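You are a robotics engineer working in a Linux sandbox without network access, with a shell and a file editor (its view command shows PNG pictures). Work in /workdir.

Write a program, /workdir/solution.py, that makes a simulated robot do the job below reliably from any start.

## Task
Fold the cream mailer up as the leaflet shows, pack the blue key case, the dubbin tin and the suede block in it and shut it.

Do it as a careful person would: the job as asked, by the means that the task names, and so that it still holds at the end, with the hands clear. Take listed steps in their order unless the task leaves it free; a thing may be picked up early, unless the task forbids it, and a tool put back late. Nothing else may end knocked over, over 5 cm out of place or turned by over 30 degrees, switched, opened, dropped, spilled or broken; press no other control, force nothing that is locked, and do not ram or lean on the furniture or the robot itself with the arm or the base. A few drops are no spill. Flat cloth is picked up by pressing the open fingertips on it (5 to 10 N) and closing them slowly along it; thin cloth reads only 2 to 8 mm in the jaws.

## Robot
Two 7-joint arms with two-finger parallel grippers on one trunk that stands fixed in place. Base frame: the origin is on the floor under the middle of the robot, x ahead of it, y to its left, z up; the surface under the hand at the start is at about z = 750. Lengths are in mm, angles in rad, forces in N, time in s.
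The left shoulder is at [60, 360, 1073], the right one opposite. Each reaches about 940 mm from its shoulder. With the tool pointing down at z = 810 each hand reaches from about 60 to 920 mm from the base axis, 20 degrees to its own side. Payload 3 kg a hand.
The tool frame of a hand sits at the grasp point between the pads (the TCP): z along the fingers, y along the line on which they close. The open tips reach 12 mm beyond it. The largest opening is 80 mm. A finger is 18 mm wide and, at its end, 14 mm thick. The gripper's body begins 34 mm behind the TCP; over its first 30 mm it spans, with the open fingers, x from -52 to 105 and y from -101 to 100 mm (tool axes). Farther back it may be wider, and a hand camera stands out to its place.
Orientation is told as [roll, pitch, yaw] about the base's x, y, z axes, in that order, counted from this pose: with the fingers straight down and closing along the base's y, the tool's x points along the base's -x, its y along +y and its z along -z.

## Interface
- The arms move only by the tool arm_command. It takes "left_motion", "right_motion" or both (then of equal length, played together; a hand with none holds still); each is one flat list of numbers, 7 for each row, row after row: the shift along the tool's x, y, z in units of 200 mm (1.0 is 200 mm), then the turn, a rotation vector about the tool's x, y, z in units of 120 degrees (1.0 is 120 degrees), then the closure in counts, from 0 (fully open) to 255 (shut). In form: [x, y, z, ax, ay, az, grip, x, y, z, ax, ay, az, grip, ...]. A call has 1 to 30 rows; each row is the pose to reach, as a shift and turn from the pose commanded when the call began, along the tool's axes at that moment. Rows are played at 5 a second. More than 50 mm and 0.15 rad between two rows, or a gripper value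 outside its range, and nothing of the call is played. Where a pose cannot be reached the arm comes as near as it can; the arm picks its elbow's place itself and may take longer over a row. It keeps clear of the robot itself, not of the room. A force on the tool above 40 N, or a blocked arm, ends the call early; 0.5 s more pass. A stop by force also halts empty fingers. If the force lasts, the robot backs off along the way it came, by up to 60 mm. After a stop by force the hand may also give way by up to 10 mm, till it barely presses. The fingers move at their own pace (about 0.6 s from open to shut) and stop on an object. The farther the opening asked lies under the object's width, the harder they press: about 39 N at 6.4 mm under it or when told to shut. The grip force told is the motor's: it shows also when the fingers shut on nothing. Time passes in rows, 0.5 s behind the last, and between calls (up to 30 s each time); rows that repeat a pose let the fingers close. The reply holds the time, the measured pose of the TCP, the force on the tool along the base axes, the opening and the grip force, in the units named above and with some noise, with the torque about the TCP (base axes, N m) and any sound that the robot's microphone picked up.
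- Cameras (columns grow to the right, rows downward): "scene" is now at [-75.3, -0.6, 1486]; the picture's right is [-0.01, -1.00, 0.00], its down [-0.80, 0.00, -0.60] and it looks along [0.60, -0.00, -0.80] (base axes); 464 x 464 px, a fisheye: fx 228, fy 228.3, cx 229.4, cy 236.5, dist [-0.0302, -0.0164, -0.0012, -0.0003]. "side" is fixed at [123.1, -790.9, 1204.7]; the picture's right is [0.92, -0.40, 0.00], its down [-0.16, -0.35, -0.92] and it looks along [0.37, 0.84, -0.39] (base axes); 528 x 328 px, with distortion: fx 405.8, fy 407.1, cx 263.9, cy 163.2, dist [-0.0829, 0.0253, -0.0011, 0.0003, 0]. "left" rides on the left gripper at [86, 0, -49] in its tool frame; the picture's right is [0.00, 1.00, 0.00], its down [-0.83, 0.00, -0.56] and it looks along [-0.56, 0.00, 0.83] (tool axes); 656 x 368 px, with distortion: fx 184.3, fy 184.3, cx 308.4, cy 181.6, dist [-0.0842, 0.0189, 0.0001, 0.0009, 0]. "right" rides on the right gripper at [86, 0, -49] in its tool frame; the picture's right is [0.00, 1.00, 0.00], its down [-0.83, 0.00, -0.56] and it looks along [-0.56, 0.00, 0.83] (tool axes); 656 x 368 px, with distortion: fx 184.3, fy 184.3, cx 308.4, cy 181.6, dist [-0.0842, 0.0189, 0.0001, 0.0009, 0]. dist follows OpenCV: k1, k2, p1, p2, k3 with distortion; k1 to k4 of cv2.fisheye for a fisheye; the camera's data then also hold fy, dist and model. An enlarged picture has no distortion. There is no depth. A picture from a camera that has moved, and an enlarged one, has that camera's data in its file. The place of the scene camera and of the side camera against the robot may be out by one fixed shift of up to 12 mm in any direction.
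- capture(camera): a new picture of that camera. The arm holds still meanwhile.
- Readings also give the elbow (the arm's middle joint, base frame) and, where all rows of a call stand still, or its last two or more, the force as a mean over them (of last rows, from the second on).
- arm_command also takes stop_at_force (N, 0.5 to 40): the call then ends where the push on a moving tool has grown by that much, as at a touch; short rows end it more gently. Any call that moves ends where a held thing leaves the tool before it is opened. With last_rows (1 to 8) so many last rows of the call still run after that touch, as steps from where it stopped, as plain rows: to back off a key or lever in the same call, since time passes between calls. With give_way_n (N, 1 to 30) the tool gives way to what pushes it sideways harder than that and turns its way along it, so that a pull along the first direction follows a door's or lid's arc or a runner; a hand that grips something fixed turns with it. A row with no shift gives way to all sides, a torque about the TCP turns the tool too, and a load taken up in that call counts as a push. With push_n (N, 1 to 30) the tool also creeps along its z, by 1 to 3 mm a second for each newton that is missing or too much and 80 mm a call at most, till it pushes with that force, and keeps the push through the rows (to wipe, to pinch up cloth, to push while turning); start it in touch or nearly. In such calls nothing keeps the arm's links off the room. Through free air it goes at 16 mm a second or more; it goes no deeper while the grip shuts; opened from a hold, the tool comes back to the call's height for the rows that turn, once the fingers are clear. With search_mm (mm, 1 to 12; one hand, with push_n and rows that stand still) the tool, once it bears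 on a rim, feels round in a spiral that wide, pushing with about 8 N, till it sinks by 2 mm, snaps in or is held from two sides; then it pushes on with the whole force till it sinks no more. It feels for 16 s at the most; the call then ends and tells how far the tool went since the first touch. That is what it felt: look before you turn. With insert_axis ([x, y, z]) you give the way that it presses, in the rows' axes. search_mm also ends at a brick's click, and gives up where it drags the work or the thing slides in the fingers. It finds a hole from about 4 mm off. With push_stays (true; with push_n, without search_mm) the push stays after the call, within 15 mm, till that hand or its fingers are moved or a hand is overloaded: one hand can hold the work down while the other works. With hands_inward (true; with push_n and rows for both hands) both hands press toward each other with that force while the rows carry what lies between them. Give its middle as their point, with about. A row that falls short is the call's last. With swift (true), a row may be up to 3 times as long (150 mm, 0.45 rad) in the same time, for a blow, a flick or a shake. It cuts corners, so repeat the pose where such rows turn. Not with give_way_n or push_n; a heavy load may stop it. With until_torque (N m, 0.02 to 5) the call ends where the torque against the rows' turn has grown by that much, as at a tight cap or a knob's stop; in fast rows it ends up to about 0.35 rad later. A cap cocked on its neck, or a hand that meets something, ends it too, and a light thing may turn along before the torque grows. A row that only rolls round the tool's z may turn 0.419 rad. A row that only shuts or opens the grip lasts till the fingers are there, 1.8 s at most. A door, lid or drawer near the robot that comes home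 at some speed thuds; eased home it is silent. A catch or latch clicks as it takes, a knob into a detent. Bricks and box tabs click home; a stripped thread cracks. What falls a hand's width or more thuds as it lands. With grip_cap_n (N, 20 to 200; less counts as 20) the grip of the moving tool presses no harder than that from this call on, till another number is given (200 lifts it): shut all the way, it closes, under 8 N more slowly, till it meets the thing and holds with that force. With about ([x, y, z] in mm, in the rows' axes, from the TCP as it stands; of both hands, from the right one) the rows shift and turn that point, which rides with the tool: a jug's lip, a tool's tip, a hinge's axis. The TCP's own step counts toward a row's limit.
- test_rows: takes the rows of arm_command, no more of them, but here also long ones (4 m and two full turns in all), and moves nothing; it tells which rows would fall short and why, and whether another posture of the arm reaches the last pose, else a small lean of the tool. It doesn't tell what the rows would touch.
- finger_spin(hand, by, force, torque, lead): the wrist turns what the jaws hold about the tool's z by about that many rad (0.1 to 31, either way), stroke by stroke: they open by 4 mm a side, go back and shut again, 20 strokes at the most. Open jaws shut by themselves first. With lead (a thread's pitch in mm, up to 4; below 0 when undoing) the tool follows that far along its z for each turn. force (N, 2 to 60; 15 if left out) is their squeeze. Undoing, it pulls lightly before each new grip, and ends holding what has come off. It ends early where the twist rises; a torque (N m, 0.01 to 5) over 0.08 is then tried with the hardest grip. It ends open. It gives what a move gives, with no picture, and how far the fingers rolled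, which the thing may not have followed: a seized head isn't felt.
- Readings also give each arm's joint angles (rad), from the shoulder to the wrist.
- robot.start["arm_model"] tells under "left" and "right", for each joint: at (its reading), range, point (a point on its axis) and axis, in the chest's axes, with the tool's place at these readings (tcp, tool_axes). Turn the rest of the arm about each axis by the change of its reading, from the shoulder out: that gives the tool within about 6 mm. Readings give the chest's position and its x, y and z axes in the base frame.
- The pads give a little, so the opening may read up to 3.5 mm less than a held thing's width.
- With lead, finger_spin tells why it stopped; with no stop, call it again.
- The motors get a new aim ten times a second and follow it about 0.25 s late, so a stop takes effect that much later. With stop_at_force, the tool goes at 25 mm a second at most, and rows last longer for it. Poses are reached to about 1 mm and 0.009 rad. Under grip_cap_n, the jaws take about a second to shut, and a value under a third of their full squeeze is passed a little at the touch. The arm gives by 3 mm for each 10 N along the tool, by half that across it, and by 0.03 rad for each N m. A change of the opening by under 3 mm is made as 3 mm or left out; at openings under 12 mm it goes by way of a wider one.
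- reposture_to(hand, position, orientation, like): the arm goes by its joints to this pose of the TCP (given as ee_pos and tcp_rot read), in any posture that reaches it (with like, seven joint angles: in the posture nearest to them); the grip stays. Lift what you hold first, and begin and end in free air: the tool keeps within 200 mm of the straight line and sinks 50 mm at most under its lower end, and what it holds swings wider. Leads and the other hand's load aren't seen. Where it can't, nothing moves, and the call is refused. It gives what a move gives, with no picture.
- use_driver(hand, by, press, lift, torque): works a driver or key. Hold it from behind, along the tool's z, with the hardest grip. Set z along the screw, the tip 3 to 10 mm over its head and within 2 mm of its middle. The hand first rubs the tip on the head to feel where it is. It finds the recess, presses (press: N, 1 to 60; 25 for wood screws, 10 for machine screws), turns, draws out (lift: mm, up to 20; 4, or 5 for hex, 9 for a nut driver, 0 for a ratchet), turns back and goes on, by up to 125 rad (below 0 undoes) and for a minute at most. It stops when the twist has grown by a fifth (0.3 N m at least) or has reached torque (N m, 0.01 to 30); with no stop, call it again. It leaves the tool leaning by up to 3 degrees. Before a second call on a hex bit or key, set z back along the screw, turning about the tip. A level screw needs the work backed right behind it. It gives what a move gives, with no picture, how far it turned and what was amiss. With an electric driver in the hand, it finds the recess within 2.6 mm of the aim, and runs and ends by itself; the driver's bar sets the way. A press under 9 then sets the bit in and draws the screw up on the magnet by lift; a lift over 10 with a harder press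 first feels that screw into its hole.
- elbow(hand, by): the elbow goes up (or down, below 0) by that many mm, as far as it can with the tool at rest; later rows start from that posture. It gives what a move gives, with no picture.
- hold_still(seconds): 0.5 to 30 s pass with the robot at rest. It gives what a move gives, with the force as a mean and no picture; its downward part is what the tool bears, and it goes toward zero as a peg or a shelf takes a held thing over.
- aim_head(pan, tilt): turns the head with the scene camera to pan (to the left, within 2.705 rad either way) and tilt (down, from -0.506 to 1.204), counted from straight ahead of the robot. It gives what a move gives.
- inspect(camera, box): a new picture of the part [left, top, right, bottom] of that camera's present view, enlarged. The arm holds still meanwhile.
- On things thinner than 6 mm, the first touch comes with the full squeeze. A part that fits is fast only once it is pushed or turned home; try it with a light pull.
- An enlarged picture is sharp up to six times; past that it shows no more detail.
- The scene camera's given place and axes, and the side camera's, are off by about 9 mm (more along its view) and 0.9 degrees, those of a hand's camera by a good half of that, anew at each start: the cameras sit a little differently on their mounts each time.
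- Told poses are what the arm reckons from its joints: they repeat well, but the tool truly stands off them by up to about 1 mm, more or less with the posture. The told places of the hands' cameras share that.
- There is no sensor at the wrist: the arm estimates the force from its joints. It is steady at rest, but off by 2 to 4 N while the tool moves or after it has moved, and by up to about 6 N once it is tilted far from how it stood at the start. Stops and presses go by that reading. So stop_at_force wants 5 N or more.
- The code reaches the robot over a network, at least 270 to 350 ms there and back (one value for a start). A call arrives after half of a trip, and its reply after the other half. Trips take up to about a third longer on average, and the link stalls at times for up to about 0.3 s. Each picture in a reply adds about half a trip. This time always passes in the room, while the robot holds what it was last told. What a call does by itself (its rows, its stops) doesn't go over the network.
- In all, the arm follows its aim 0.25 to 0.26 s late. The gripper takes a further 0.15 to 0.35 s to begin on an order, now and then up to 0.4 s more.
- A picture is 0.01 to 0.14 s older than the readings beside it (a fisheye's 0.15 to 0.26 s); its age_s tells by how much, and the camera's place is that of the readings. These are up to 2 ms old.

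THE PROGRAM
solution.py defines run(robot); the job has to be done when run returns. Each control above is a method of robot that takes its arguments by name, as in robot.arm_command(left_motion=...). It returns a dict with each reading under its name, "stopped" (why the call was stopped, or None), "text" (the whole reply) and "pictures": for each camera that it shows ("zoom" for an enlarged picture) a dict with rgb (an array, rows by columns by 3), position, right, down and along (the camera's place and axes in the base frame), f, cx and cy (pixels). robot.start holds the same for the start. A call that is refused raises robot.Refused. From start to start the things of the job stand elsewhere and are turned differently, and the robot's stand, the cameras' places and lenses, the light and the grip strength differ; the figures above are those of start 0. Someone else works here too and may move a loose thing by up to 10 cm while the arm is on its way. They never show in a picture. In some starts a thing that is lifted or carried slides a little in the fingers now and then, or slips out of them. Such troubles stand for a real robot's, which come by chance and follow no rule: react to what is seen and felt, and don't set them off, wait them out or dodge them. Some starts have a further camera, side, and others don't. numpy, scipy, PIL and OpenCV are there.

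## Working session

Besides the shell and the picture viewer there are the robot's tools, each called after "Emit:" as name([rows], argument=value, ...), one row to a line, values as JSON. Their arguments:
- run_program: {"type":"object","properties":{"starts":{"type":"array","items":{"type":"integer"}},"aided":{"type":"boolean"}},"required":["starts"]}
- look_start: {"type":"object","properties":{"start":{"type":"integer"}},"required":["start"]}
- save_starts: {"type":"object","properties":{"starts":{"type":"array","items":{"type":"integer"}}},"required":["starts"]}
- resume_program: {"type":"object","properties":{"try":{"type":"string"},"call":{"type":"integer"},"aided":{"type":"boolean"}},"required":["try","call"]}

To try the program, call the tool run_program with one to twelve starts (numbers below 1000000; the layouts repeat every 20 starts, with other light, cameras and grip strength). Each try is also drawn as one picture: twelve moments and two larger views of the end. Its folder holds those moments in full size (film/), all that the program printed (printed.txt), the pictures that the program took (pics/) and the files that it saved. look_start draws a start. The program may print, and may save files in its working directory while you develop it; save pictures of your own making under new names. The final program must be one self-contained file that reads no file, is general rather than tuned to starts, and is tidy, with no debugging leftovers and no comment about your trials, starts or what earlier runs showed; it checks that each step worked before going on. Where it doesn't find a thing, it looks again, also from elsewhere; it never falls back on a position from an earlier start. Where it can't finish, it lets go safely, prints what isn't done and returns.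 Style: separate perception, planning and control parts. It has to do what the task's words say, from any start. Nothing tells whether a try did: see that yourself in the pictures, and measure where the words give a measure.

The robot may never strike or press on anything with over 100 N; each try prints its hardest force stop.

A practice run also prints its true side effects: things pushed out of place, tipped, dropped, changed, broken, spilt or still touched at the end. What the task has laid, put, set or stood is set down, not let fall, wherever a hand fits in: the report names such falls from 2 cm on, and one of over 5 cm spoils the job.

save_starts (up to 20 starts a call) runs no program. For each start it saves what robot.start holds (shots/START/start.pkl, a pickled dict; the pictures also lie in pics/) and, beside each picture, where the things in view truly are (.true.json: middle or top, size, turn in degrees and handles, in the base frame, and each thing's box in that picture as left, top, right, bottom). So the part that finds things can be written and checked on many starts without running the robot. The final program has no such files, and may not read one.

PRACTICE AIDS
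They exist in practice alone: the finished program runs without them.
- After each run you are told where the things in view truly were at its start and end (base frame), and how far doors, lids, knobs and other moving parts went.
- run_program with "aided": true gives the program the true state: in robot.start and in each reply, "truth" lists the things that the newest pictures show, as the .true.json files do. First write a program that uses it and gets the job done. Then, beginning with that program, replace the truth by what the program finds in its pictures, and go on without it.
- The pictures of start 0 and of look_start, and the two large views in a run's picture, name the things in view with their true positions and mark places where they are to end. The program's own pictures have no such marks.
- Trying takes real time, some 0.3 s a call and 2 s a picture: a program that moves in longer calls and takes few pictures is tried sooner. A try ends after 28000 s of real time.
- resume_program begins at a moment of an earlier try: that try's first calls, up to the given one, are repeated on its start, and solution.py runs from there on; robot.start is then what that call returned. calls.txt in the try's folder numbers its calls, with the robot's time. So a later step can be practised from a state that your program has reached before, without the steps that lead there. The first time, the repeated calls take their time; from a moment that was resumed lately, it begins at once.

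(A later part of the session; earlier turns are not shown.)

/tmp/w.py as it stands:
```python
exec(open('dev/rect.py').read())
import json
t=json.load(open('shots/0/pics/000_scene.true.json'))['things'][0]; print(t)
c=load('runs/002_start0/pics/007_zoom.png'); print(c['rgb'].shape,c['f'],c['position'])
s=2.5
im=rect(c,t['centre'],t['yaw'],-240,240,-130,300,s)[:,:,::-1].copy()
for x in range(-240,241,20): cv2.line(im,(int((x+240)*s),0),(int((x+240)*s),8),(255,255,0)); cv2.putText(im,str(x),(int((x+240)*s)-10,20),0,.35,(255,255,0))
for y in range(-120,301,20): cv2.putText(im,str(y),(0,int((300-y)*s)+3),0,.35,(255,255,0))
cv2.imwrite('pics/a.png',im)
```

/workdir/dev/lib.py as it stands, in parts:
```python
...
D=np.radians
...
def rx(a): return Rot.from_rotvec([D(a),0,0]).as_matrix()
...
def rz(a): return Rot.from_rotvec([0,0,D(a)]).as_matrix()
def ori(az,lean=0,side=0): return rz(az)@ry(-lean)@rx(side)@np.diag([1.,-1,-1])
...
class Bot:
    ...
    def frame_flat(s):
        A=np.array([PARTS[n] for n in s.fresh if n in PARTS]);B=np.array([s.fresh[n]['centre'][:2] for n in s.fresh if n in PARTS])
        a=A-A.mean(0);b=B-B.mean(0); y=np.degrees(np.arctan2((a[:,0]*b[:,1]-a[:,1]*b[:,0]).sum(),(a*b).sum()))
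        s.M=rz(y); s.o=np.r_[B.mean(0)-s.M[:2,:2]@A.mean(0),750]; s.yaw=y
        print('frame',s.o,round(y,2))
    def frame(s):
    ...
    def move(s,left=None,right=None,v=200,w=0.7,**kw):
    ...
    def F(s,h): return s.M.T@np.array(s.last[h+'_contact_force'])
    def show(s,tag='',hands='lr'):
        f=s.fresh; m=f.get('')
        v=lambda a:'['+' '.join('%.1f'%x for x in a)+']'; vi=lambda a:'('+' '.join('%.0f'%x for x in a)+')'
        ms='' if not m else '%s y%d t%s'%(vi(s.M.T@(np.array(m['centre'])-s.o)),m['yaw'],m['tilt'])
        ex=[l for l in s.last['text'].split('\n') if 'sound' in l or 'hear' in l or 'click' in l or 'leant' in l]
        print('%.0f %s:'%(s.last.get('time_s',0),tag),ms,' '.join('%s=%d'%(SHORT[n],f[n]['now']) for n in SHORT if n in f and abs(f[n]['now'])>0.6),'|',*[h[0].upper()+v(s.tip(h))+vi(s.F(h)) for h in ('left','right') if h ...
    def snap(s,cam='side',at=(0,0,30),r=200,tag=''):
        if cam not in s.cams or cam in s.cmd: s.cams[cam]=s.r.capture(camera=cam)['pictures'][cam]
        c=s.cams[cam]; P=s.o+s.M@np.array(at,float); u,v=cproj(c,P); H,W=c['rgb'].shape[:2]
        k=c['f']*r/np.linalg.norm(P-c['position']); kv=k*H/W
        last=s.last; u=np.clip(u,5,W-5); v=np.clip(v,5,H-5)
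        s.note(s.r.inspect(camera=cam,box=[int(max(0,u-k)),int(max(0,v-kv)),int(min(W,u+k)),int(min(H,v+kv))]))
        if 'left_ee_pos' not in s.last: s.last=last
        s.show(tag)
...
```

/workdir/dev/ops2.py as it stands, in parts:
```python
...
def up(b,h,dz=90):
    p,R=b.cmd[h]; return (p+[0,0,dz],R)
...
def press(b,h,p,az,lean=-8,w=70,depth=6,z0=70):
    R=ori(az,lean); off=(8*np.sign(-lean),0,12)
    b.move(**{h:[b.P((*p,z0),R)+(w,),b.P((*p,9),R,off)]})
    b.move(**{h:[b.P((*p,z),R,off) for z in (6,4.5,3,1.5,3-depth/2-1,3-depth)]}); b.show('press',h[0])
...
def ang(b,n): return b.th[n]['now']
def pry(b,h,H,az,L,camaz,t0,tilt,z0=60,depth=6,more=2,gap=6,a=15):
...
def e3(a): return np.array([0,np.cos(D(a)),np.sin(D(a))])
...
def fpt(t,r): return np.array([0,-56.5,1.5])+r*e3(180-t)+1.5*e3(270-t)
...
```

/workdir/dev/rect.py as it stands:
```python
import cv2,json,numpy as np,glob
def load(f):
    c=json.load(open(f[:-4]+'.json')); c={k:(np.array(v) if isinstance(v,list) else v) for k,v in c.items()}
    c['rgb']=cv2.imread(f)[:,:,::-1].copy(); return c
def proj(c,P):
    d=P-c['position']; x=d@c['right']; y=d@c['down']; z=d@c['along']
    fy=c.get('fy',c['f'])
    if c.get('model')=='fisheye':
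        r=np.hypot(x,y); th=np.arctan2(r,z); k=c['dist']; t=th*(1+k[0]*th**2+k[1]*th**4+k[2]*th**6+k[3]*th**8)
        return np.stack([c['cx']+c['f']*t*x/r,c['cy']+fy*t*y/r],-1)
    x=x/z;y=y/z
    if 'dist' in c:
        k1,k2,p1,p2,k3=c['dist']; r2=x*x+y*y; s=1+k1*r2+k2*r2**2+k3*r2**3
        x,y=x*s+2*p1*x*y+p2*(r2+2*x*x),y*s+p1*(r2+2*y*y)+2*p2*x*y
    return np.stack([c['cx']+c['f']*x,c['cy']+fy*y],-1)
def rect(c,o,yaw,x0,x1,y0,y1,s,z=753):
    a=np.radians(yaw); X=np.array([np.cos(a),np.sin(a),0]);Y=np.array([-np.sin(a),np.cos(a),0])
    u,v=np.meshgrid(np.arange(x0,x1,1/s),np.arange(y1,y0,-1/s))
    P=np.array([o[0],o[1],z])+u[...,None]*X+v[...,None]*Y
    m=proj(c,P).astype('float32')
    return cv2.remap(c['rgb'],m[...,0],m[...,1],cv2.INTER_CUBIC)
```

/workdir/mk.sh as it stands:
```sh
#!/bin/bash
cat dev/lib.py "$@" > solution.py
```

View /workdir/pics/a.png

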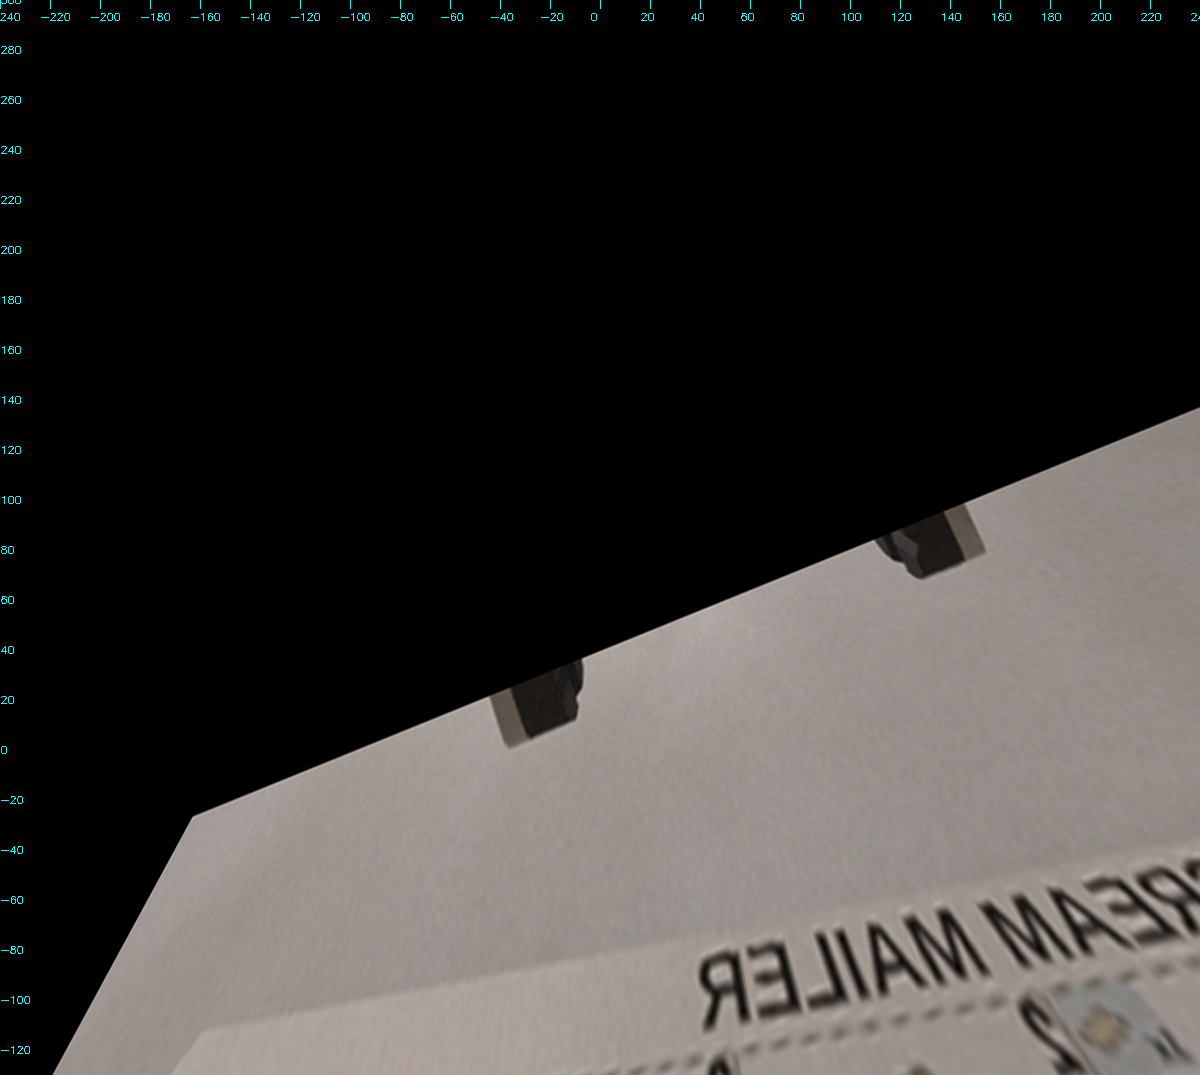

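```bash
cd /workdir; python - <<'E'
import glob,json
for f in sorted(glob.glob('runs/*/pics/*.json')):
    c=json.load(open(f))
    if 'along' in c and c['along'][2]<-0.97: print(f,c['f'],c['position'])
E
```

```text
runs/003_start0/pics/012_right.json 184.3 [430.0, 35.5, 1139.2]
runs/003_start0/pics/013_zoom.json 207.9 [430.1, 35.5, 1139.0]
runs/004_start0/pics/003_zoom.json 401.5 [323.6, -51.1, 988.8]
runs/004_start0/pics/006_zoom.json 401.5 [435.1, -96.3, 989.3]
runs/004_start0/pics/008_zoom.json 401.5 [565.0, -94.7, 989.1]
runs/004_start0/pics/010_zoom.json 401.5 [367.9, 59.8, 988.9]
```

```bash
cd /workdir; sed -i 's#002_start0/pics/007_zoom#003_start0/pics/013_zoom#' /tmp/w.py; cat >> /tmp/w.py <<'E'
c=load('runs/004_start0/pics/008_zoom.png'); s=5
im2=rect(c,t['centre'],t['yaw'],40,160,90,305,s)[:,:,::-1].copy()
for x in range(40,161,10): cv2.line(im2,(int((x-40)*s),0),(int((x-40)*s),2000),(255,255,0)); cv2.putText(im2,str(x),(int((x-40)*s),20),0,.35,(0,0,255))
for y in range(90,301,10): cv2.line(im2,(0,int((305-y)*s)),(2000,int((305-y)*s)),(255,255,0)); cv2.putText(im2,str(y),(0,int((305-y)*s)),0,.35,(0,0,255))
cv2.imwrite('pics/a.png',np.hstack([im,im2[:im.shape[0]]]))
E
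python /tmp/w.py
```

```text
{'name': 'cream mailer', 'centre': [408.0, 44.0, 751.0], 'size': [186.0, 113.0, 3.0], 'yaw': -112.0, 'tilt': 0, 'foot_top_z': [750.0, 753.0], 'box': [190, 235, 245, 274]}
(373, 656, 3) 207.9 [ 430.1   35.5 1139. ]
```

View /workdir/pics/a.png

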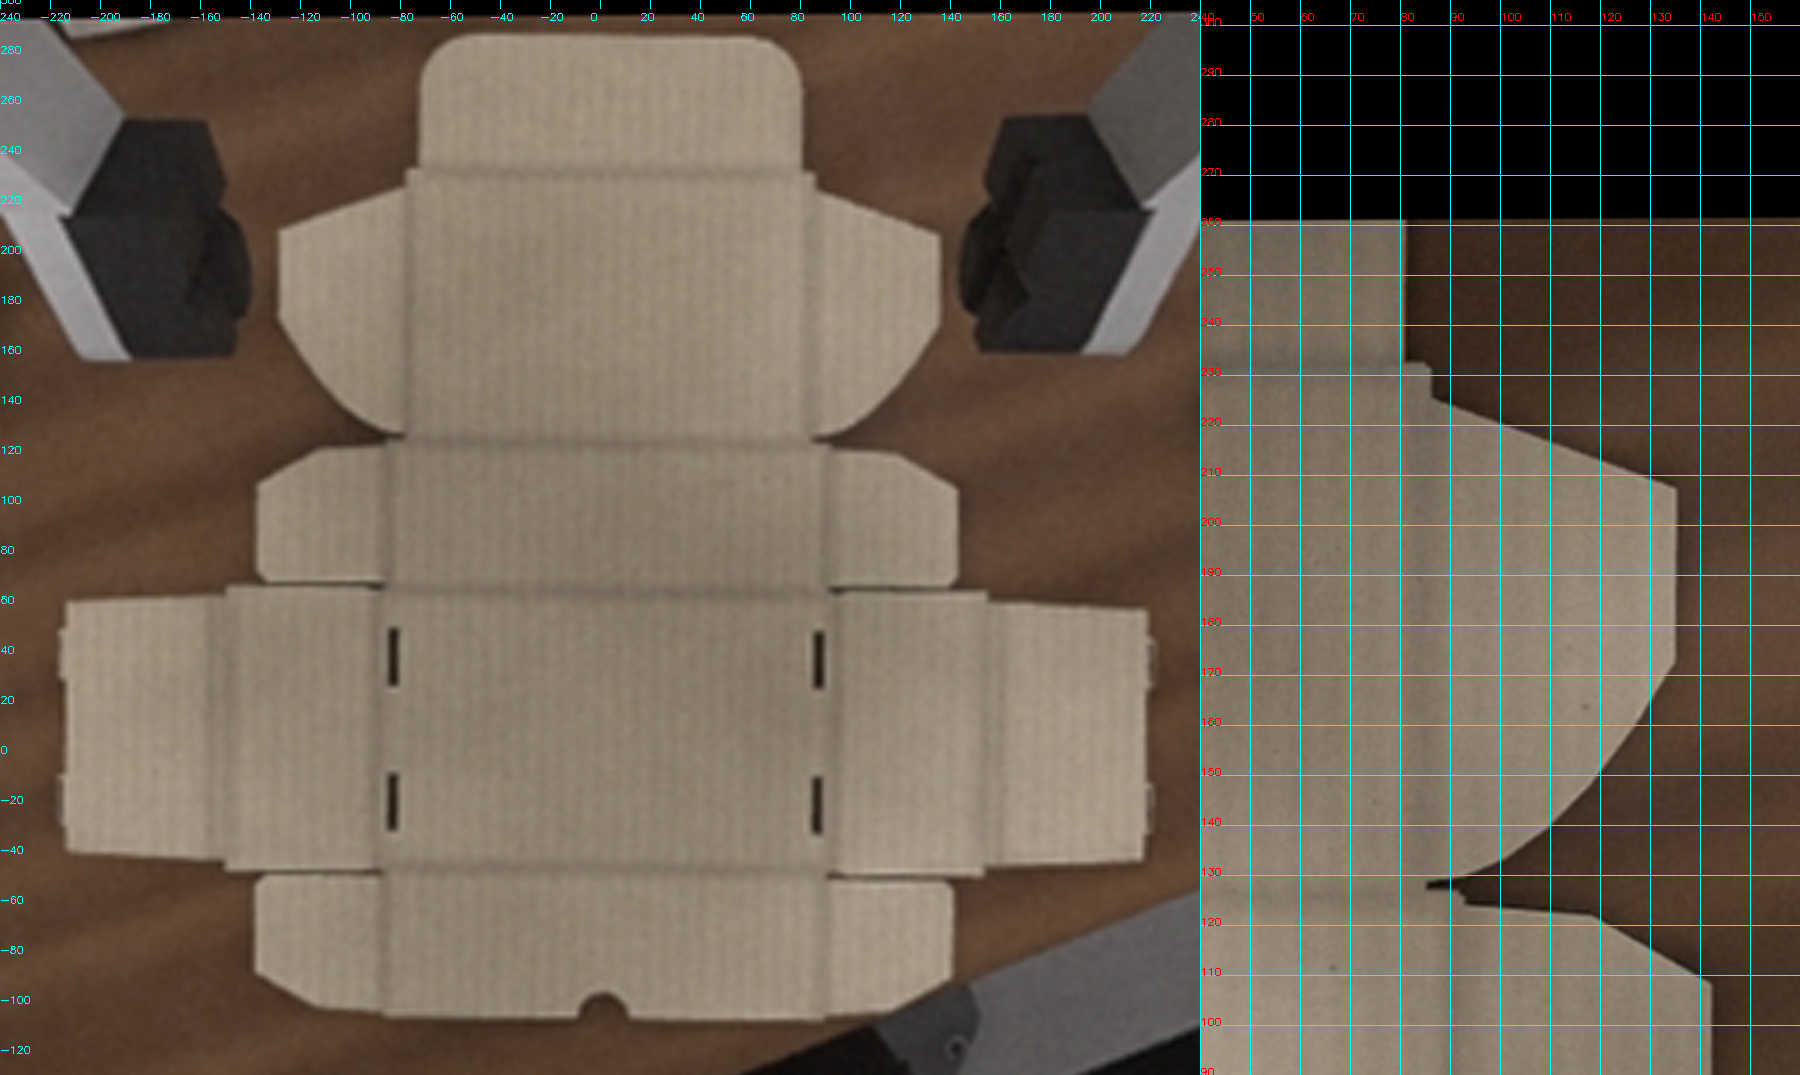

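```bash
cd /workdir; cat > dev/geo.py <<'E'
import numpy as np,cv2
exec(open('/workdir/dev/lib.py').read().split('PARTS=')[0])
def mir(p): return [(-x,y) for x,y in p]
def flip(p): return [(x,-y) for x,y in p]
EAR=[(90,59),(135,59),(140,64),(140,99),(116,113),(90,115)]
WING=[(82,120),(90,122),(98,125.5),(106,132),(114,141),(122,152),(132,166),(132,202),(82,220)]
rect=lambda x0,x1,y0,y1:[(x0,y0),(x1,y0),(x1,y1),(x0,y1)]
# name: parent, hinge point, outward dir, polygon
PAN={'base':(None,None,None,rect(-93.2,93.2,-56.5,56.5)),
 'F':('base',(0,-56.5),(0,-1),rect(-90,90,-116.8,-56.5)),'B':('base',(0,56.5),(0,1),rect(-90,90,56.5,117.3)),
 'L':('B',(0,117.3),(0,1),rect(-82,82,117.3,227)),
 'T':('L',(0,227),(0,1),[(-77,227),(77,227),(77,259),(71,274),(55,281),(-55,281),(-71,274),(-77,259)])}
for n,s,f in (('r',1,lambda p:p),('l',-1,mir)):
    PAN[n+'f']=('F',(90*s,0),(s,0),f(flip(EAR))); PAN[n+'b']=('B',(90*s,0),(s,0),f(EAR)); PAN[n+'W']=('L',(82*s,0),(s,0),f(WING))
    PAN[n+'O']=('base',(93.2*s,0),(s,0),f(rect(93.2,154.2,-58,58))); PAN[n+'T']=(n+'O',(154.2*s,0),(s,0),f(rect(154.2,161,-55,55)))
    PAN[n+'I']=(n+'T',(161*s,0),(s,0),f([(161,-54.5),(218.5,-51.5),(218.5,51.5),(161,54.5)]))
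def frames(A):
    out={}
    for n,(par,h,u,_) in PAN.items():
        if par is None: out[n]=(np.eye(3),np.zeros(3)); continue
        R,t=out[par]; Q=Rot.from_rotvec(np.array([u[1],-u[0],0])*D(A.get(n,0))).as_matrix(); h=np.array([*h,1.5])
        out[n]=(R@Q,t+R@(h-Q@h))
    return out
def pt(A,n,x,y,z=1.5):
    R,t=frames(A)[n]; return R@np.array([x,y,z])+t
def samples(poly,st=3):
    p=np.array(poly,np.float32); lo,hi=p.min(0),p.max(0)
    g=[(x,y) for x in np.arange(lo[0],hi[0],st) for y in np.arange(lo[1],hi[1],st) if cv2.pointPolygonTest(p,(float(x),float(y)),False)>0]
    for a,b in zip(p,np.roll(p,-1,0)): g+=[a+(b-a)*k for k in np.linspace(0,1,int(np.linalg.norm(b-a)/1.5)+2)]
    g=np.array(g,float); return np.c_[g,np.full(len(g),1.5)]
SM={n:samples(v[3]) for n,v in PAN.items()}
def handboxes(w):
    "tool frame, origin at the tips"
    B={'palm':(-31,31,-101,101,-112,-46),'block':(-52,52,-45,45,-112,-46),'cam':(52,105,-25,25,-100,-46),'wrist':(-48,48,-48,48,-330,-112)}
    for n,s in (('+',1),('-',-1)):
        for k,(a,b,z0,z1) in {'pad':(0,14,-18,0),'fin':(6,20,-32,-18),'fiN':(8,26,-46,-32)}.items():
            B[k+n]=(-9,9,*sorted((s*(w/2+a),s*(w/2+b))),z0,z1)
    return B
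def clear(A,p,R,w,lim=8):
    fr=frames(A); out=[]
    for k,b in handboxes(w).items():
        lo,hi=np.array(b[::2]),np.array(b[1::2]); c,e=(lo+hi)/2,(hi-lo)/2
        zt=(p+R@c)[2]-np.abs(R[2])@e
        if zt<lim: out.append((zt,k,'table'))
        for n in PAN:
            q=np.abs((SM[n]@fr[n][0].T+fr[n][1]-p)@R-c)-e
            d=(np.linalg.norm(np.maximum(q,0),axis=1)+np.minimum(q.max(1),0)).min()-1.5
            if d<lim: out.append((d,k,n))
    return ' '.join('%s/%s=%.0f'%(k,n,d) for d,k,n in sorted(out))
def draw(A,hands,az=30,el=25,sc=1.3,size=(520,420),at=(0,0,70)):
    im=np.full((size[1],size[0],3),255,np.uint8); V=rx(el-90)@rz(-az)
    pr=lambda P:(((np.array(P)-at)@V.T)[:,:2]*[sc,-sc]+[size[0]/2,size[1]/2]).round().astype(np.int32)
    fr=frames(A)
    for n,v in PAN.items(): cv2.polylines(im,[pr(np.c_[v[3],np.full(len(v[3]),1.5)]@fr[n][0].T+fr[n][1])],True,(0,90,160),1,cv2.LINE_AA)
    for p,R,w in hands:
        for k,b in handboxes(w).items():
            C=pr(np.array([(x,y,z) for x in b[:2] for y in b[2:4] for z in b[4:]])@R.T+p)
            for i in range(8):
                for j in (1,2,4):
                    if i&j==0: cv2.line(im,tuple(C[i]),tuple(C[i|j]),(0,0,0) if k[-1] in '+-' else (200,120,0),1,cv2.LINE_AA)
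    return im
E
cat > /tmp/t.py <<'E'
exec(open('/workdir/dev/geo.py').read())
A=dict(F=78,B=80,T=20,rI=20,lI=20)
def earpush(A,n,a,r,h,R,w,off):
    A=dict(A); A[n]=a; sg=-1 if n[1]=='f' else 1
    p=pt(A,n,90+r,sg*(56.5+h),0); return A,p-R@np.array(off,float),R,w
print('back ear side approach')
for a,r,h,R,off in [(0,38,30,ori(180,65),(0,-14,0)),(30,38,30,ori(180,65),(0,-14,0)),(60,38,30,ori(180,65),(0,0,0)),(90,35,30,ori(180,65),(-9,0,0)),(120,30,30,ori(180,65),(-9,14,0)),(155,24,30,ori(180,65),(-9,14,0))]:
    x=earpush(A,'rb',a,r,h,R,0,off); print(a,x[1],clear(*x))
cv2.imwrite('/workdir/pics/a.png',np.hstack([draw(x[0],[x[1:]],az,el) for az,el in((0,0),(40,30),(0,90))]))
E
python /tmp/t.py
```

```text
back ear side approach
0 [128.   77.2  30.8] block/rI=-10 cam/rW=-6 pad-/rb=-2 fin-/rb=0 block/table=3
30 [123.7  58.3  34.1] block/rI=-5 cam/rW=-5 pad-/rb=-2 fin-/rb=2 block/table=6
60 [110.3  30.   36.6] pad-/rb=-7 pad+/rb=-2 block/rW=1 block/rI=1 fin-/rb=6
90 [87.7 27.2 45.3] pad+/rb=-6 pad-/rb=-6 palm/rW=-3 palm/rf=-2 block/rW=-2
120 [72.5 21.4 43.8] palm/rW=-12 palm/rf=-10 pad+/rb=-3 pad-/rb=2 block/rW=2 fin+/rb=7
155 [65.1 36.4 41.2] palm/rW=-15 block/rW=-12 palm/rf=-2 pad+/rb=-0 block/L=1 fin+/rb=2 fiN+/rb=3 fiN+/B=3 fiN+/rW=5 fin+/B=6
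```

View /workdir/pics/a.png

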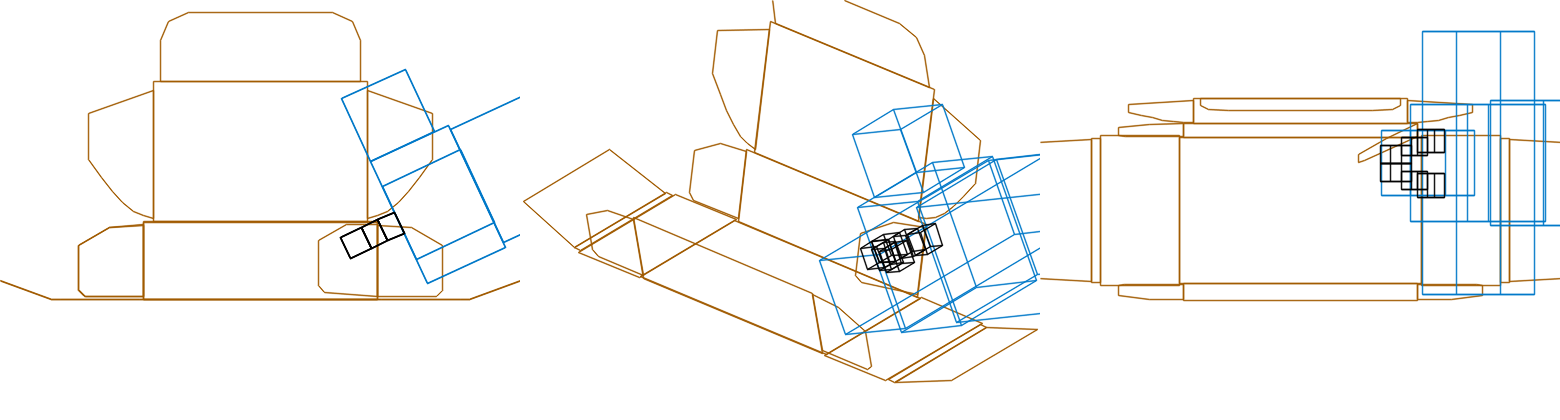

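```bash
cd /workdir; cat >> dev/geo.py <<'E'
def dists(A,p,R,w,names=None):
    fr=frames(A); out={}; HB=handboxes(w)
    Q={n:(SM[n]@fr[n][0].T+fr[n][1]-p)@R for n in (names or PAN)}
    for k,b in HB.items():
        lo,hi=np.array(b[::2]),np.array(b[1::2]); c,e=(lo+hi)/2,(hi-lo)/2
        out[k,'table']=(p+R@c)[2]-np.abs(R[2])@e-3
        for n in Q:
            q=np.abs(Q[n]-c)-e; m=q.max(1); i=m<m.min()*1.8+3 if m.min()>0 else m<=m.min()
            out[k,n]=(np.linalg.norm(np.maximum(q[i],0),axis=1)+np.minimum(m[i],0)).min()-1.5
    return out
E
cat > /tmp/t.py <<'E'
exec(open('/workdir/dev/geo.py').read())
import sys
from scipy.optimize import least_squares
SM={n:samples(v[3],6) for n,v in PAN.items()}
A0=dict(F=78,B=80,T=20,rI=20,lI=20,rf=float(sys.argv[1]))
names=['F','B','L','rW','rb','rf','rI']
def pose(a,x):
    az,lean,side,w,r,h,cx=x
    A=dict(A0,rb=a); R=ori(az,lean,side)
    return A,pt(A,'rb',90+r,56.5+h,0)-R@np.array([cx,-w/2,-3]),R,w
def res(x,a,xp):
    d=dists(*pose(a,x),names)
    r=[max(0,(0 if k==('pad-','rb') else 2 if k[1]=='rb' else 7)-v) for k,v in d.items()]
    return np.r_[r,(x-xp)*[.03,.1,.1,.05,.1,.1,.1],x[2]*.05,(x[4]-40)*.05]
x=np.array([0,-25,0,70,40,25,0.])
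for a in (-5,10,25,40,55,70,85,100,115,130,145,155):
    xp=x.copy(); xp[0]-=10
    x=least_squares(res,x,args=(a,xp),bounds=([-180,-50,-40,0,22,8,-9.01],[60,50,40,80,46,48,9.01]),diff_step=None,x_scale=[5,3,3,5,3,3,3],max_nfev=25).x
    P=pose(a,x); print(a,x,P[1],clear(*P,lim=5))
E
python /tmp/t.py 0 > /tmp/o1 & python /tmp/t.py 70; wait; cat /tmp/o1
```

```text
-5 [ 18.6 -27.7   6.9  75.3  41.6  30.1  -5.6] [144.5  32.1  21. ] pad-/rb=-2 fin-/rb=2
10 [  9.6 -28.8   5.1  75.3  41.   29.1  -5.8] [138.9  19.6  22.8] pad-/rb=-1 fin-/rb=3
25 [  1.3 -29.8   2.1  75.3  40.8  29.5  -6. ] [131.5   8.5  26.5] pad-/rb=-0 fin-/rb=5
40 [ -7.6 -28.3  -0.4  75.1  41.3  30.7  -8.5] [123.8  -1.3  29.7] pad-/rb=-0
55 [-11.  -29.2  -4.5  75.1  45.5  30.9  -9. ] [117.8 -12.5  33.8] pad-/rb=1
70 [-23.2 -30.9 -23.3  80.   46.   39.5  -9. ] [105.5 -19.3  54.4] pad-/rb=1
85 [-37.5 -29.7 -21.   80.   44.8  42.6  -8.4] [ 82.4 -18.3  57. ] pad-/rb=0
100 [-47.5 -29.7 -16.8  80.   43.8  42.6  -8.4] [ 62.8 -13.9  54.4] pad-/rb=-0
115 [-57.1 -26.3 -15.5  80.   44.2  44.7  -9. ] [45.9 -6.8 55.6] pad-/rb=0
130 [-70.3 -17.1 -13.5  80.   44.1  46.   -9. ] [29.1  7.  56.3] pad-/rb=-0
145 [-95.5 -15.3 -12.6  80.   45.1  45.6  -9. ] [13.4 31.4 54.3] pad-/rb=-0
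155 [-95.6 -15.4 -12.7  80.   45.1  45.6  -9. ] [ 9.3 38.  53.2] block/L=-1 pad-/rb=-0 cam/F=3
-5 [ 18.6 -27.7   6.9  75.3  41.6  30.1  -5.6] [144.5  32.1  21. ] pad-/rb=-2 fin-/rb=2
10 [  9.6 -28.8   5.1  75.3  41.   29.1  -5.8] [138.9  19.6  22.8] pad-/rb=-1 fin-/rb=3
25 [  1.3 -29.8   2.1  75.3  40.8  29.5  -6. ] [131.5   8.5  26.5] pad-/rb=-0 fin-/rb=5
40 [-10.  -28.6  -1.6  72.6  41.4  31.4  -7. ] [121.4   0.2  31.8] pad-/rb=-0
55 [-19.9 -26.7  -5.6  65.6  41.4  31.6  -7.9] [110.5  -3.9  34.9] pad-/rb=0
70 [-27.8 -25.7  -6.4  62.3  41.4  31.6  -8.6] [98.  -7.2 36. ] pad-/rb=0
85 [-35.8 -24.4  -7.9  62.2  42.5  32.3  -9. ] [84.  -9.9 38.1] pad-/rb=-0
100 [-47.7 -19.7  -9.1  62.2  44.6  35.9  -9. ] [66.8 -8.6 43.4] pad-/rb=0
115 [-60.  -15.   -7.8  62.2  44.6  38.5  -9. ] [50.  -0.7 45.4] pad-/rb=1
130 [-69.7 -12.8  -5.9  64.7  45.3  40.   -9. ] [34.7  8.8 45.4] pad-/rb=1
145 [-91.4 -12.8  -3.1  67.2  45.5  40.9  -9. ] [19.7 29.  43.4] pad-/rb=1 block/L=3 cam/F=5
155 [-88.9 -12.4  -2.9  67.3  45.5  41.5  -9. ] [15.8 34.2 42.7] block/L=-2 pad-/rb=0 cam/F=3
```

```bash
cd /workdir; python - <<'E'
import json,numpy as np
for s in range(20):
    T={}
    for f in ('scene','left','right','side'):
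        try:
            for t in json.load(open(f'shots/{s}/pics/000_{f}.true.json'))['things']: T[t['name']]=t
        except FileNotFoundError: pass
    print(s,*['%s(%d,%d,%d)'%(n[-4:],*T[n]['centre'][:2],T[n]['yaw']) for n in ('cream mailer','leaflet','blue key case','dubbin tin','suede block') if n in T])
E
```

```text
0 iler(408,44,-112) case(676,262,77)  tin(428,-261,13) lock(553,-365,-113)
1 iler(434,-136,-63) flet(848,40,-96) case(533,226,-9)  tin(626,-308,59) lock(712,-278,34)
2 iler(419,71,-57) case(455,370,-143)  tin(631,-185,-42) lock(429,-212,-159)
3 iler(492,108,-52) case(667,376,166)  tin(491,-146,54) lock(702,-169,7)
4 iler(497,30,-178) flet(814,124,-88) case(624,351,118)  tin(708,-251,-173) lock(307,-217,91)
5 iler(406,-7,-66) flet(779,173,-90) case(642,331,67)  tin(427,-274,-68) lock(632,-260,167)
6 iler(421,49,-79) flet(795,175,-94) case(502,341,-62)  tin(621,-203,161) lock(747,-97,-19)
7 iler(464,-7,-105) flet(874,3,-90) case(643,181,70)  tin(640,-298,-144) lock(524,-262,-22)
8 iler(489,45,-97) case(472,361,169)  tin(385,-218,-51) lock(678,-237,-14)
9 iler(514,137,147) case(490,380,68)  tin(646,-102,-90) lock(573,-176,-5)
10 iler(418,13,-121) flet(787,-26,-101) case(618,287,-134)  tin(397,-253,164) lock(597,-233,160)
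11 iler(625,-182,-5) case(537,274,-47)  tin(462,-381,15) lock(774,-329,27)
12 iler(439,43,-88) flet(761,-182,-103) case(549,298,-177)  tin(489,-299,176) lock(364,-392,9)
13 iler(489,103,-125) flet(851,134,-85) case(607,377,-126)  tin(629,-183,120) lock(474,-154,168)
14 iler(530,0,67) case(587,334,70)  tin(401,-285,-69) lock(619,-249,6)
15 iler(493,52,-66) flet(857,43,-90) case(566,358,-45)  tin(544,-228,-55) lock(666,-278,22)
16 iler(417,24,-65) flet(784,-25,-94) case(768,326,-165)  tin(486,-256,-19) lock(556,-249,77)
17 iler(403,3,-91) flet(775,-69,-100) case(623,300,-105)  tin(423,-266,6) lock(618,-174,-155)
18 iler(456,34,-75) case(694,280,79)  tin(724,-172,80) lock(613,-211,58)
19 iler(535,36,82) flet(903,104,-86) case(578,332,136)  tin(569,-248,47) lock(737,-217,-137)
```

```bash
cd /workdir; cat dev/top.py; python dev/top.py
```

```text
import sys; sys.path.insert(0,'dev')
from rect import *
ims=[]
for s in range(20):
    c=load(f'shots/{s}/pics/000_scene.png')
    im=rect(c,(0,0),-90,-560,560,200,1050,0.33,750)[:,:,::-1].copy()
    f=lambda x,y:(int((560-y)*.33),int((1050-x)*.33))
    for x in (300,500,700,900): cv2.line(im,f(x,560),f(x,-560),(255,255,0),1)
    cv2.line(im,f(200,0),f(1050,0),(255,255,0),1)
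    cv2.putText(im,str(s),(3,14),0,0.5,(0,255,0),1); ims.append(im)
    th={t['name']:t for fn in glob.glob(f'shots/{s}/pics/*.true.json') for t in json.load(open(fn))['things']}
    print(s,*['%s(%d %d y%d)'%(n[:3],*th[n]['centre'][:2],th[n]['yaw']) for n in ('cream mailer','blue key case','dubbin tin','suede block') if n in th],[n for n in th if not n.startswith(('cream','blue','dub','sue'))], th['cream mailer']['foot_top_z'] if 'cream mailer' in th else '')
cv2.imwrite('pics/a.png',np.vstack([np.hstack(ims[i:i+5]) for i in range(0,20,5)]))
0 cre(408 44 y-112) blu(676 262 y77) dub(428 -261 y13) sue(553 -365 y-113) [] [750.0, 753.0]
1 cre(434 -136 y-63) blu(533 226 y-9) dub(626 -308 y59) sue(712 -278 y34) ['leaflet'] [750.0, 753.0]
2 cre(419 71 y-57) blu(455 370 y-143) dub(631 -185 y-42) sue(429 -212 y-159) [] [750.0, 753.0]
3 cre(492 108 y-52) blu(667 376 y166) dub(491 -146 y54) sue(702 -169 y7) [] [750.0, 753.0]
4 cre(497 30 y-178) blu(624 351 y118) dub(708 -251 y-173) sue(307 -217 y91) ['leaflet'] [750.0, 753.0]
5 cre(406 -7 y-66) blu(642 331 y67) dub(427 -274 y-68) sue(632 -260 y167) ['leaflet'] [750.0, 753.0]
6 cre(421 49 y-79) blu(502 341 y-62) dub(621 -203 y161) sue(747 -97 y-19) ['leaflet'] [750.0, 753.0]
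7 cre(464 -7 y-105) blu(643 181 y70) dub(640 -298 y-144) sue(524 -262 y-22) ['leaflet'] [750.0, 753.0]
8 cre(489 45 y-97) blu(472 361 y169) dub(385 -218 y-51) sue(678 -237 y-14) [] [750.0, 753.0]
9 cre(514 137 y147) blu(490 380 y68) dub(646 -102 y-90) sue(573 -176 y-5) [] [750.0, 753.0]
10 cre(418 13 y-121) blu(618 287 y-134) dub(397 -253 y164) sue(597 -233 y160) ['leaflet'] [750.0, 753.0]
11 cre(625 -182 y-5) blu(537 274 y-47) dub(462 -381 y15) sue(774 -329 y27) [] [750.0, 753.0]
12 cre(439 43 y-88) blu(549 298 y-177) dub(489 -299 y176) sue(364 -392 y9) ['leaflet'] [750.0, 753.0]
13 cre(489 103 y-125) blu(607 377 y-126) dub(629 -183 y120) sue(474 -154 y168) ['leaflet'] [750.0, 753.0]
14 cre(530 0 y67) blu(587 334 y70) dub(401 -285 y-69) sue(619 -249 y6) [] [750.0, 753.0]
15 cre(493 52 y-66) blu(566 358 y-45) dub(544 -228 y-55) sue(666 -278 y22) ['leaflet'] [750.0, 753.0]
16 cre(417 24 y-65) blu(768 326 y-165) dub(486 -256 y-19) sue(556 -249 y77) ['leaflet'] [750.0, 753.0]
17 cre(403 3 y-91) blu(623 300 y-105) dub(423 -266 y6) sue(618 -174 y-155) ['leaflet'] [750.0, 753.0]
18 cre(456 34 y-75) blu(694 280 y79) dub(724 -172 y80) sue(613 -211 y58) [] [750.0, 753.0]
19 cre(535 36 y82) blu(578 332 y136) dub(569 -248 y47) sue(737 -217 y-137) ['leaflet'] [750.0, 753.0]
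```

View /workdir/pics/a.png

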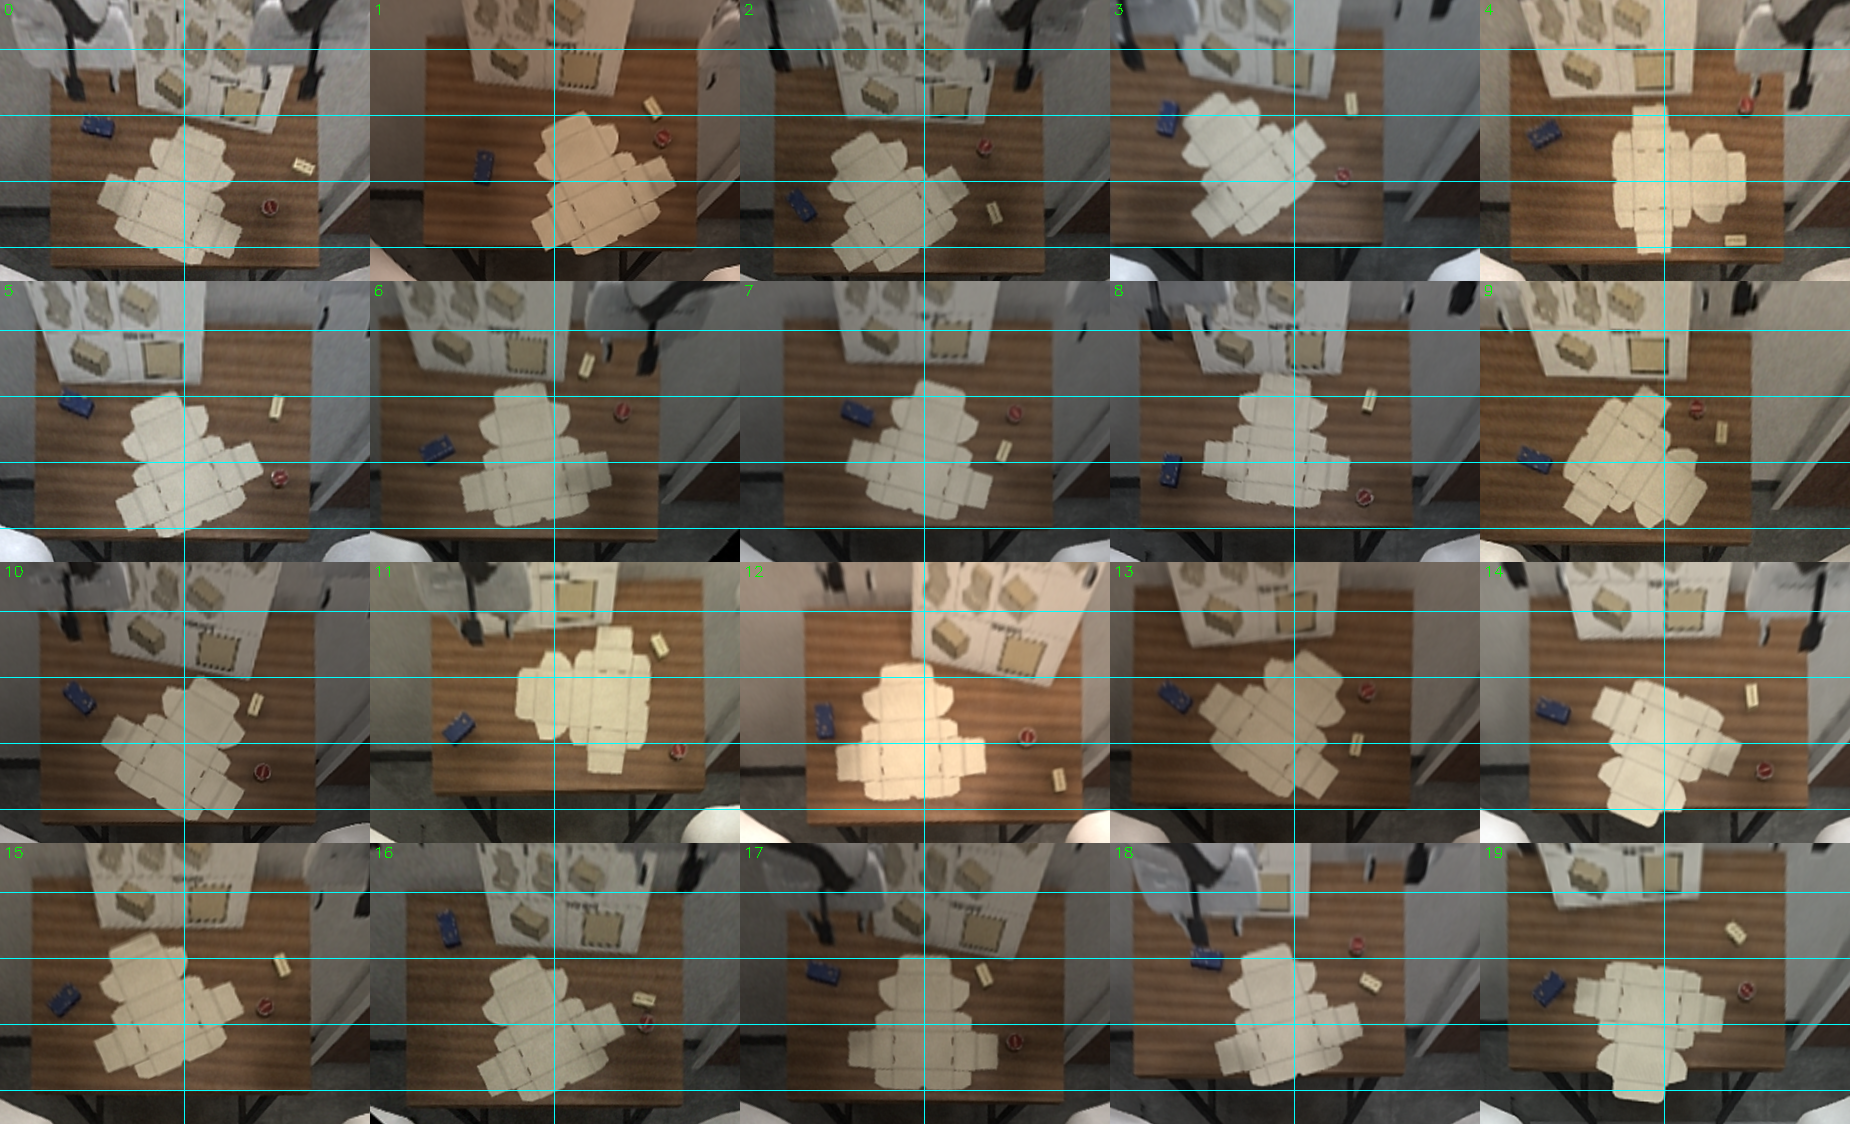

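```bash
cd /workdir; cat > dev/ops3.py <<'E'
def item(b,n):
    t=b.th[n]; return np.array(t['centre'][:2]),t['yaw']
def park(b,h,n,xy):
    c,y=item(b,n); az=(y-180+90)%180+90 if n!='dubbin tin' else 180
    R=ori(az); W=lambda p,z,w:(np.array([*p,750+z+12.]),R,w)
    b.move(**{h:[W(c,90,76),W(c,20,76),W(c,3,76),0]},grip_cap_n=20)
    b.move(**{h:[W(c,60,0),W(xy,60,0),W(xy,15,0),W(xy,3.5,0),76,W(xy,120,76)]})
def hook(b,h,x,t0,camaz=0):
    sg=1 if camaz==0 else -1; R=ori(camaz)
    def at(t,r,w=None):
        k=(18+3*np.cos(D(t)))/np.tan(D(t))+3*np.sin(D(t)); w=k if w is None else w
        return b.P(fpt(t,r)+[x,0,0],R,(0,sg*w/2,12-18))+(w,)
    w0=62; E=fpt(t0,60.3)
    fr=lambda y,z,w: b.P((x,y,z),R,(0,sg*w/2,12))+(w,)
    b.move(**{h:[fr(E[1]-6,60,w0),fr(E[1]-6,10,w0),fr(E[1]-6,4.5,w0)]},grip_cap_n=20)
    b.move(**{h:[fr(E[1]+8,4.5,48)]*3}); b.show('hooked',h[0])
    for ts in ((35,45),(58,75)):
        b.move(**{h:[at(t,46) for t in ts for _ in (0,1)]}); b.show('hook %d w %.1f f %.1f'%(ts[-1],b.last[h+'_grip_width'],b.last[h+'_finger_force']),h[0])
    b.move(**{h:[at(90,46)[:2]+(0,)]*5}); b.show('pinch w %.1f f %.1f'%(b.last[h+'_grip_width'],b.last[h+'_finger_force']),h[0])
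def carry(b,h,xy,yaw,v=120,lift=2):
    p,R=b.cmd[h]; pl=b.M.T@(p-b.o); Rl=b.M.T@R; d=(yaw-b.yaw+180)%360-180
    n=int((abs(D(d))*250+np.linalg.norm(np.array(xy)-b.o[:2]))/(v/5))+1; w=[]
    for k in np.r_[0,.3,np.arange(1,n),n-.3,n]/n:
        M=rz(b.yaw+d*k); o=b.o+k*np.r_[np.array(xy)-b.o[:2],0]; w.append((o+M@pl+[0,0,lift],M@Rl))
    b.move(**{h:w+[(o+M@pl,M@Rl)]}); b.o,b.M,b.yaw=o,M,yaw; b.show('carried',h[0])
def overF(b,h,x):
    R=ori(0); w=36
    P=lambda t,r: b.P(fpt(t,r)+[x,0,0],R,(0,w/2,12))+(w,)
    b.move(**{h:[P(85,28)]*3+[P(85,50)]+[P(t,50) for t in (95,105,115,123,130)]},v=80); b.show('F130',h[0])
    for t in (138,144,149):
        b.move(**{h:[P(t,50)]*2},v=15); b.show('F%d'%t,h[0])
        if b.F(h)[2]>20: break
    b.move(**{h:[P(t,50) for t in (130,110,90,70)]+[b.P((x,-70,110),R)]},v=100); b.show('rel',h[0])
def pinchF(b,h,x,t,camaz=0,lean=0,zt=30):
    R=ori(camaz,lean); P=lambda t,r,w: b.P(fpt(t,r)+[x,0,0]+1.5*e3(90-t),R)+(w,)
    b.move(**{h:[P(t,110,50),P(t,zt+15,50),P((t+90)/2,zt,50),P(90,zt,0),0]},grip_cap_n=20); b.show('pinchF w %.1f'%b.last[h+'_grip_width'],h[0])
def letgo(b,h,w=40,dz=100):
    b.move(**{h:[w,up(b,h,dz)]})
E
cat > dev/e9.py <<'E'
def run(robot):
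    b=Bot(robot); park(b,'right','dubbin tin',(600,-330))
    b.snap('scene',r=330); b.frame_flat(); b.snap('scene',at=(0,-20,0),r=100); b.frame()
    b.move(right=[b.P((150,-50,200),ori(-90)),b.P((60,-80,160),ori(-45))],left=[b.P((-250,0,200),ori(-135))])
    for t in (24,32):
        pry(b,'right',(-35,-56.5),-90,60.3,0,ang(b,'front wall'),t); b.frame()
    hook(b,'right',-35,ang(b,'front wall'))
    b.snap('side',at=(0,-20,30),r=150); b.frame()
    carry(b,'right',(350,30),-90); b.frame()
    press(b,'left',(-210,0),-180,-20,depth=5)
    overF(b,'right',-35); b.frame()
    b.snap('side',at=(0,0,30),r=200)
E
./mk.sh dev/ops2.py dev/ops3.py dev/e9.py
```

```text
(no output)
```

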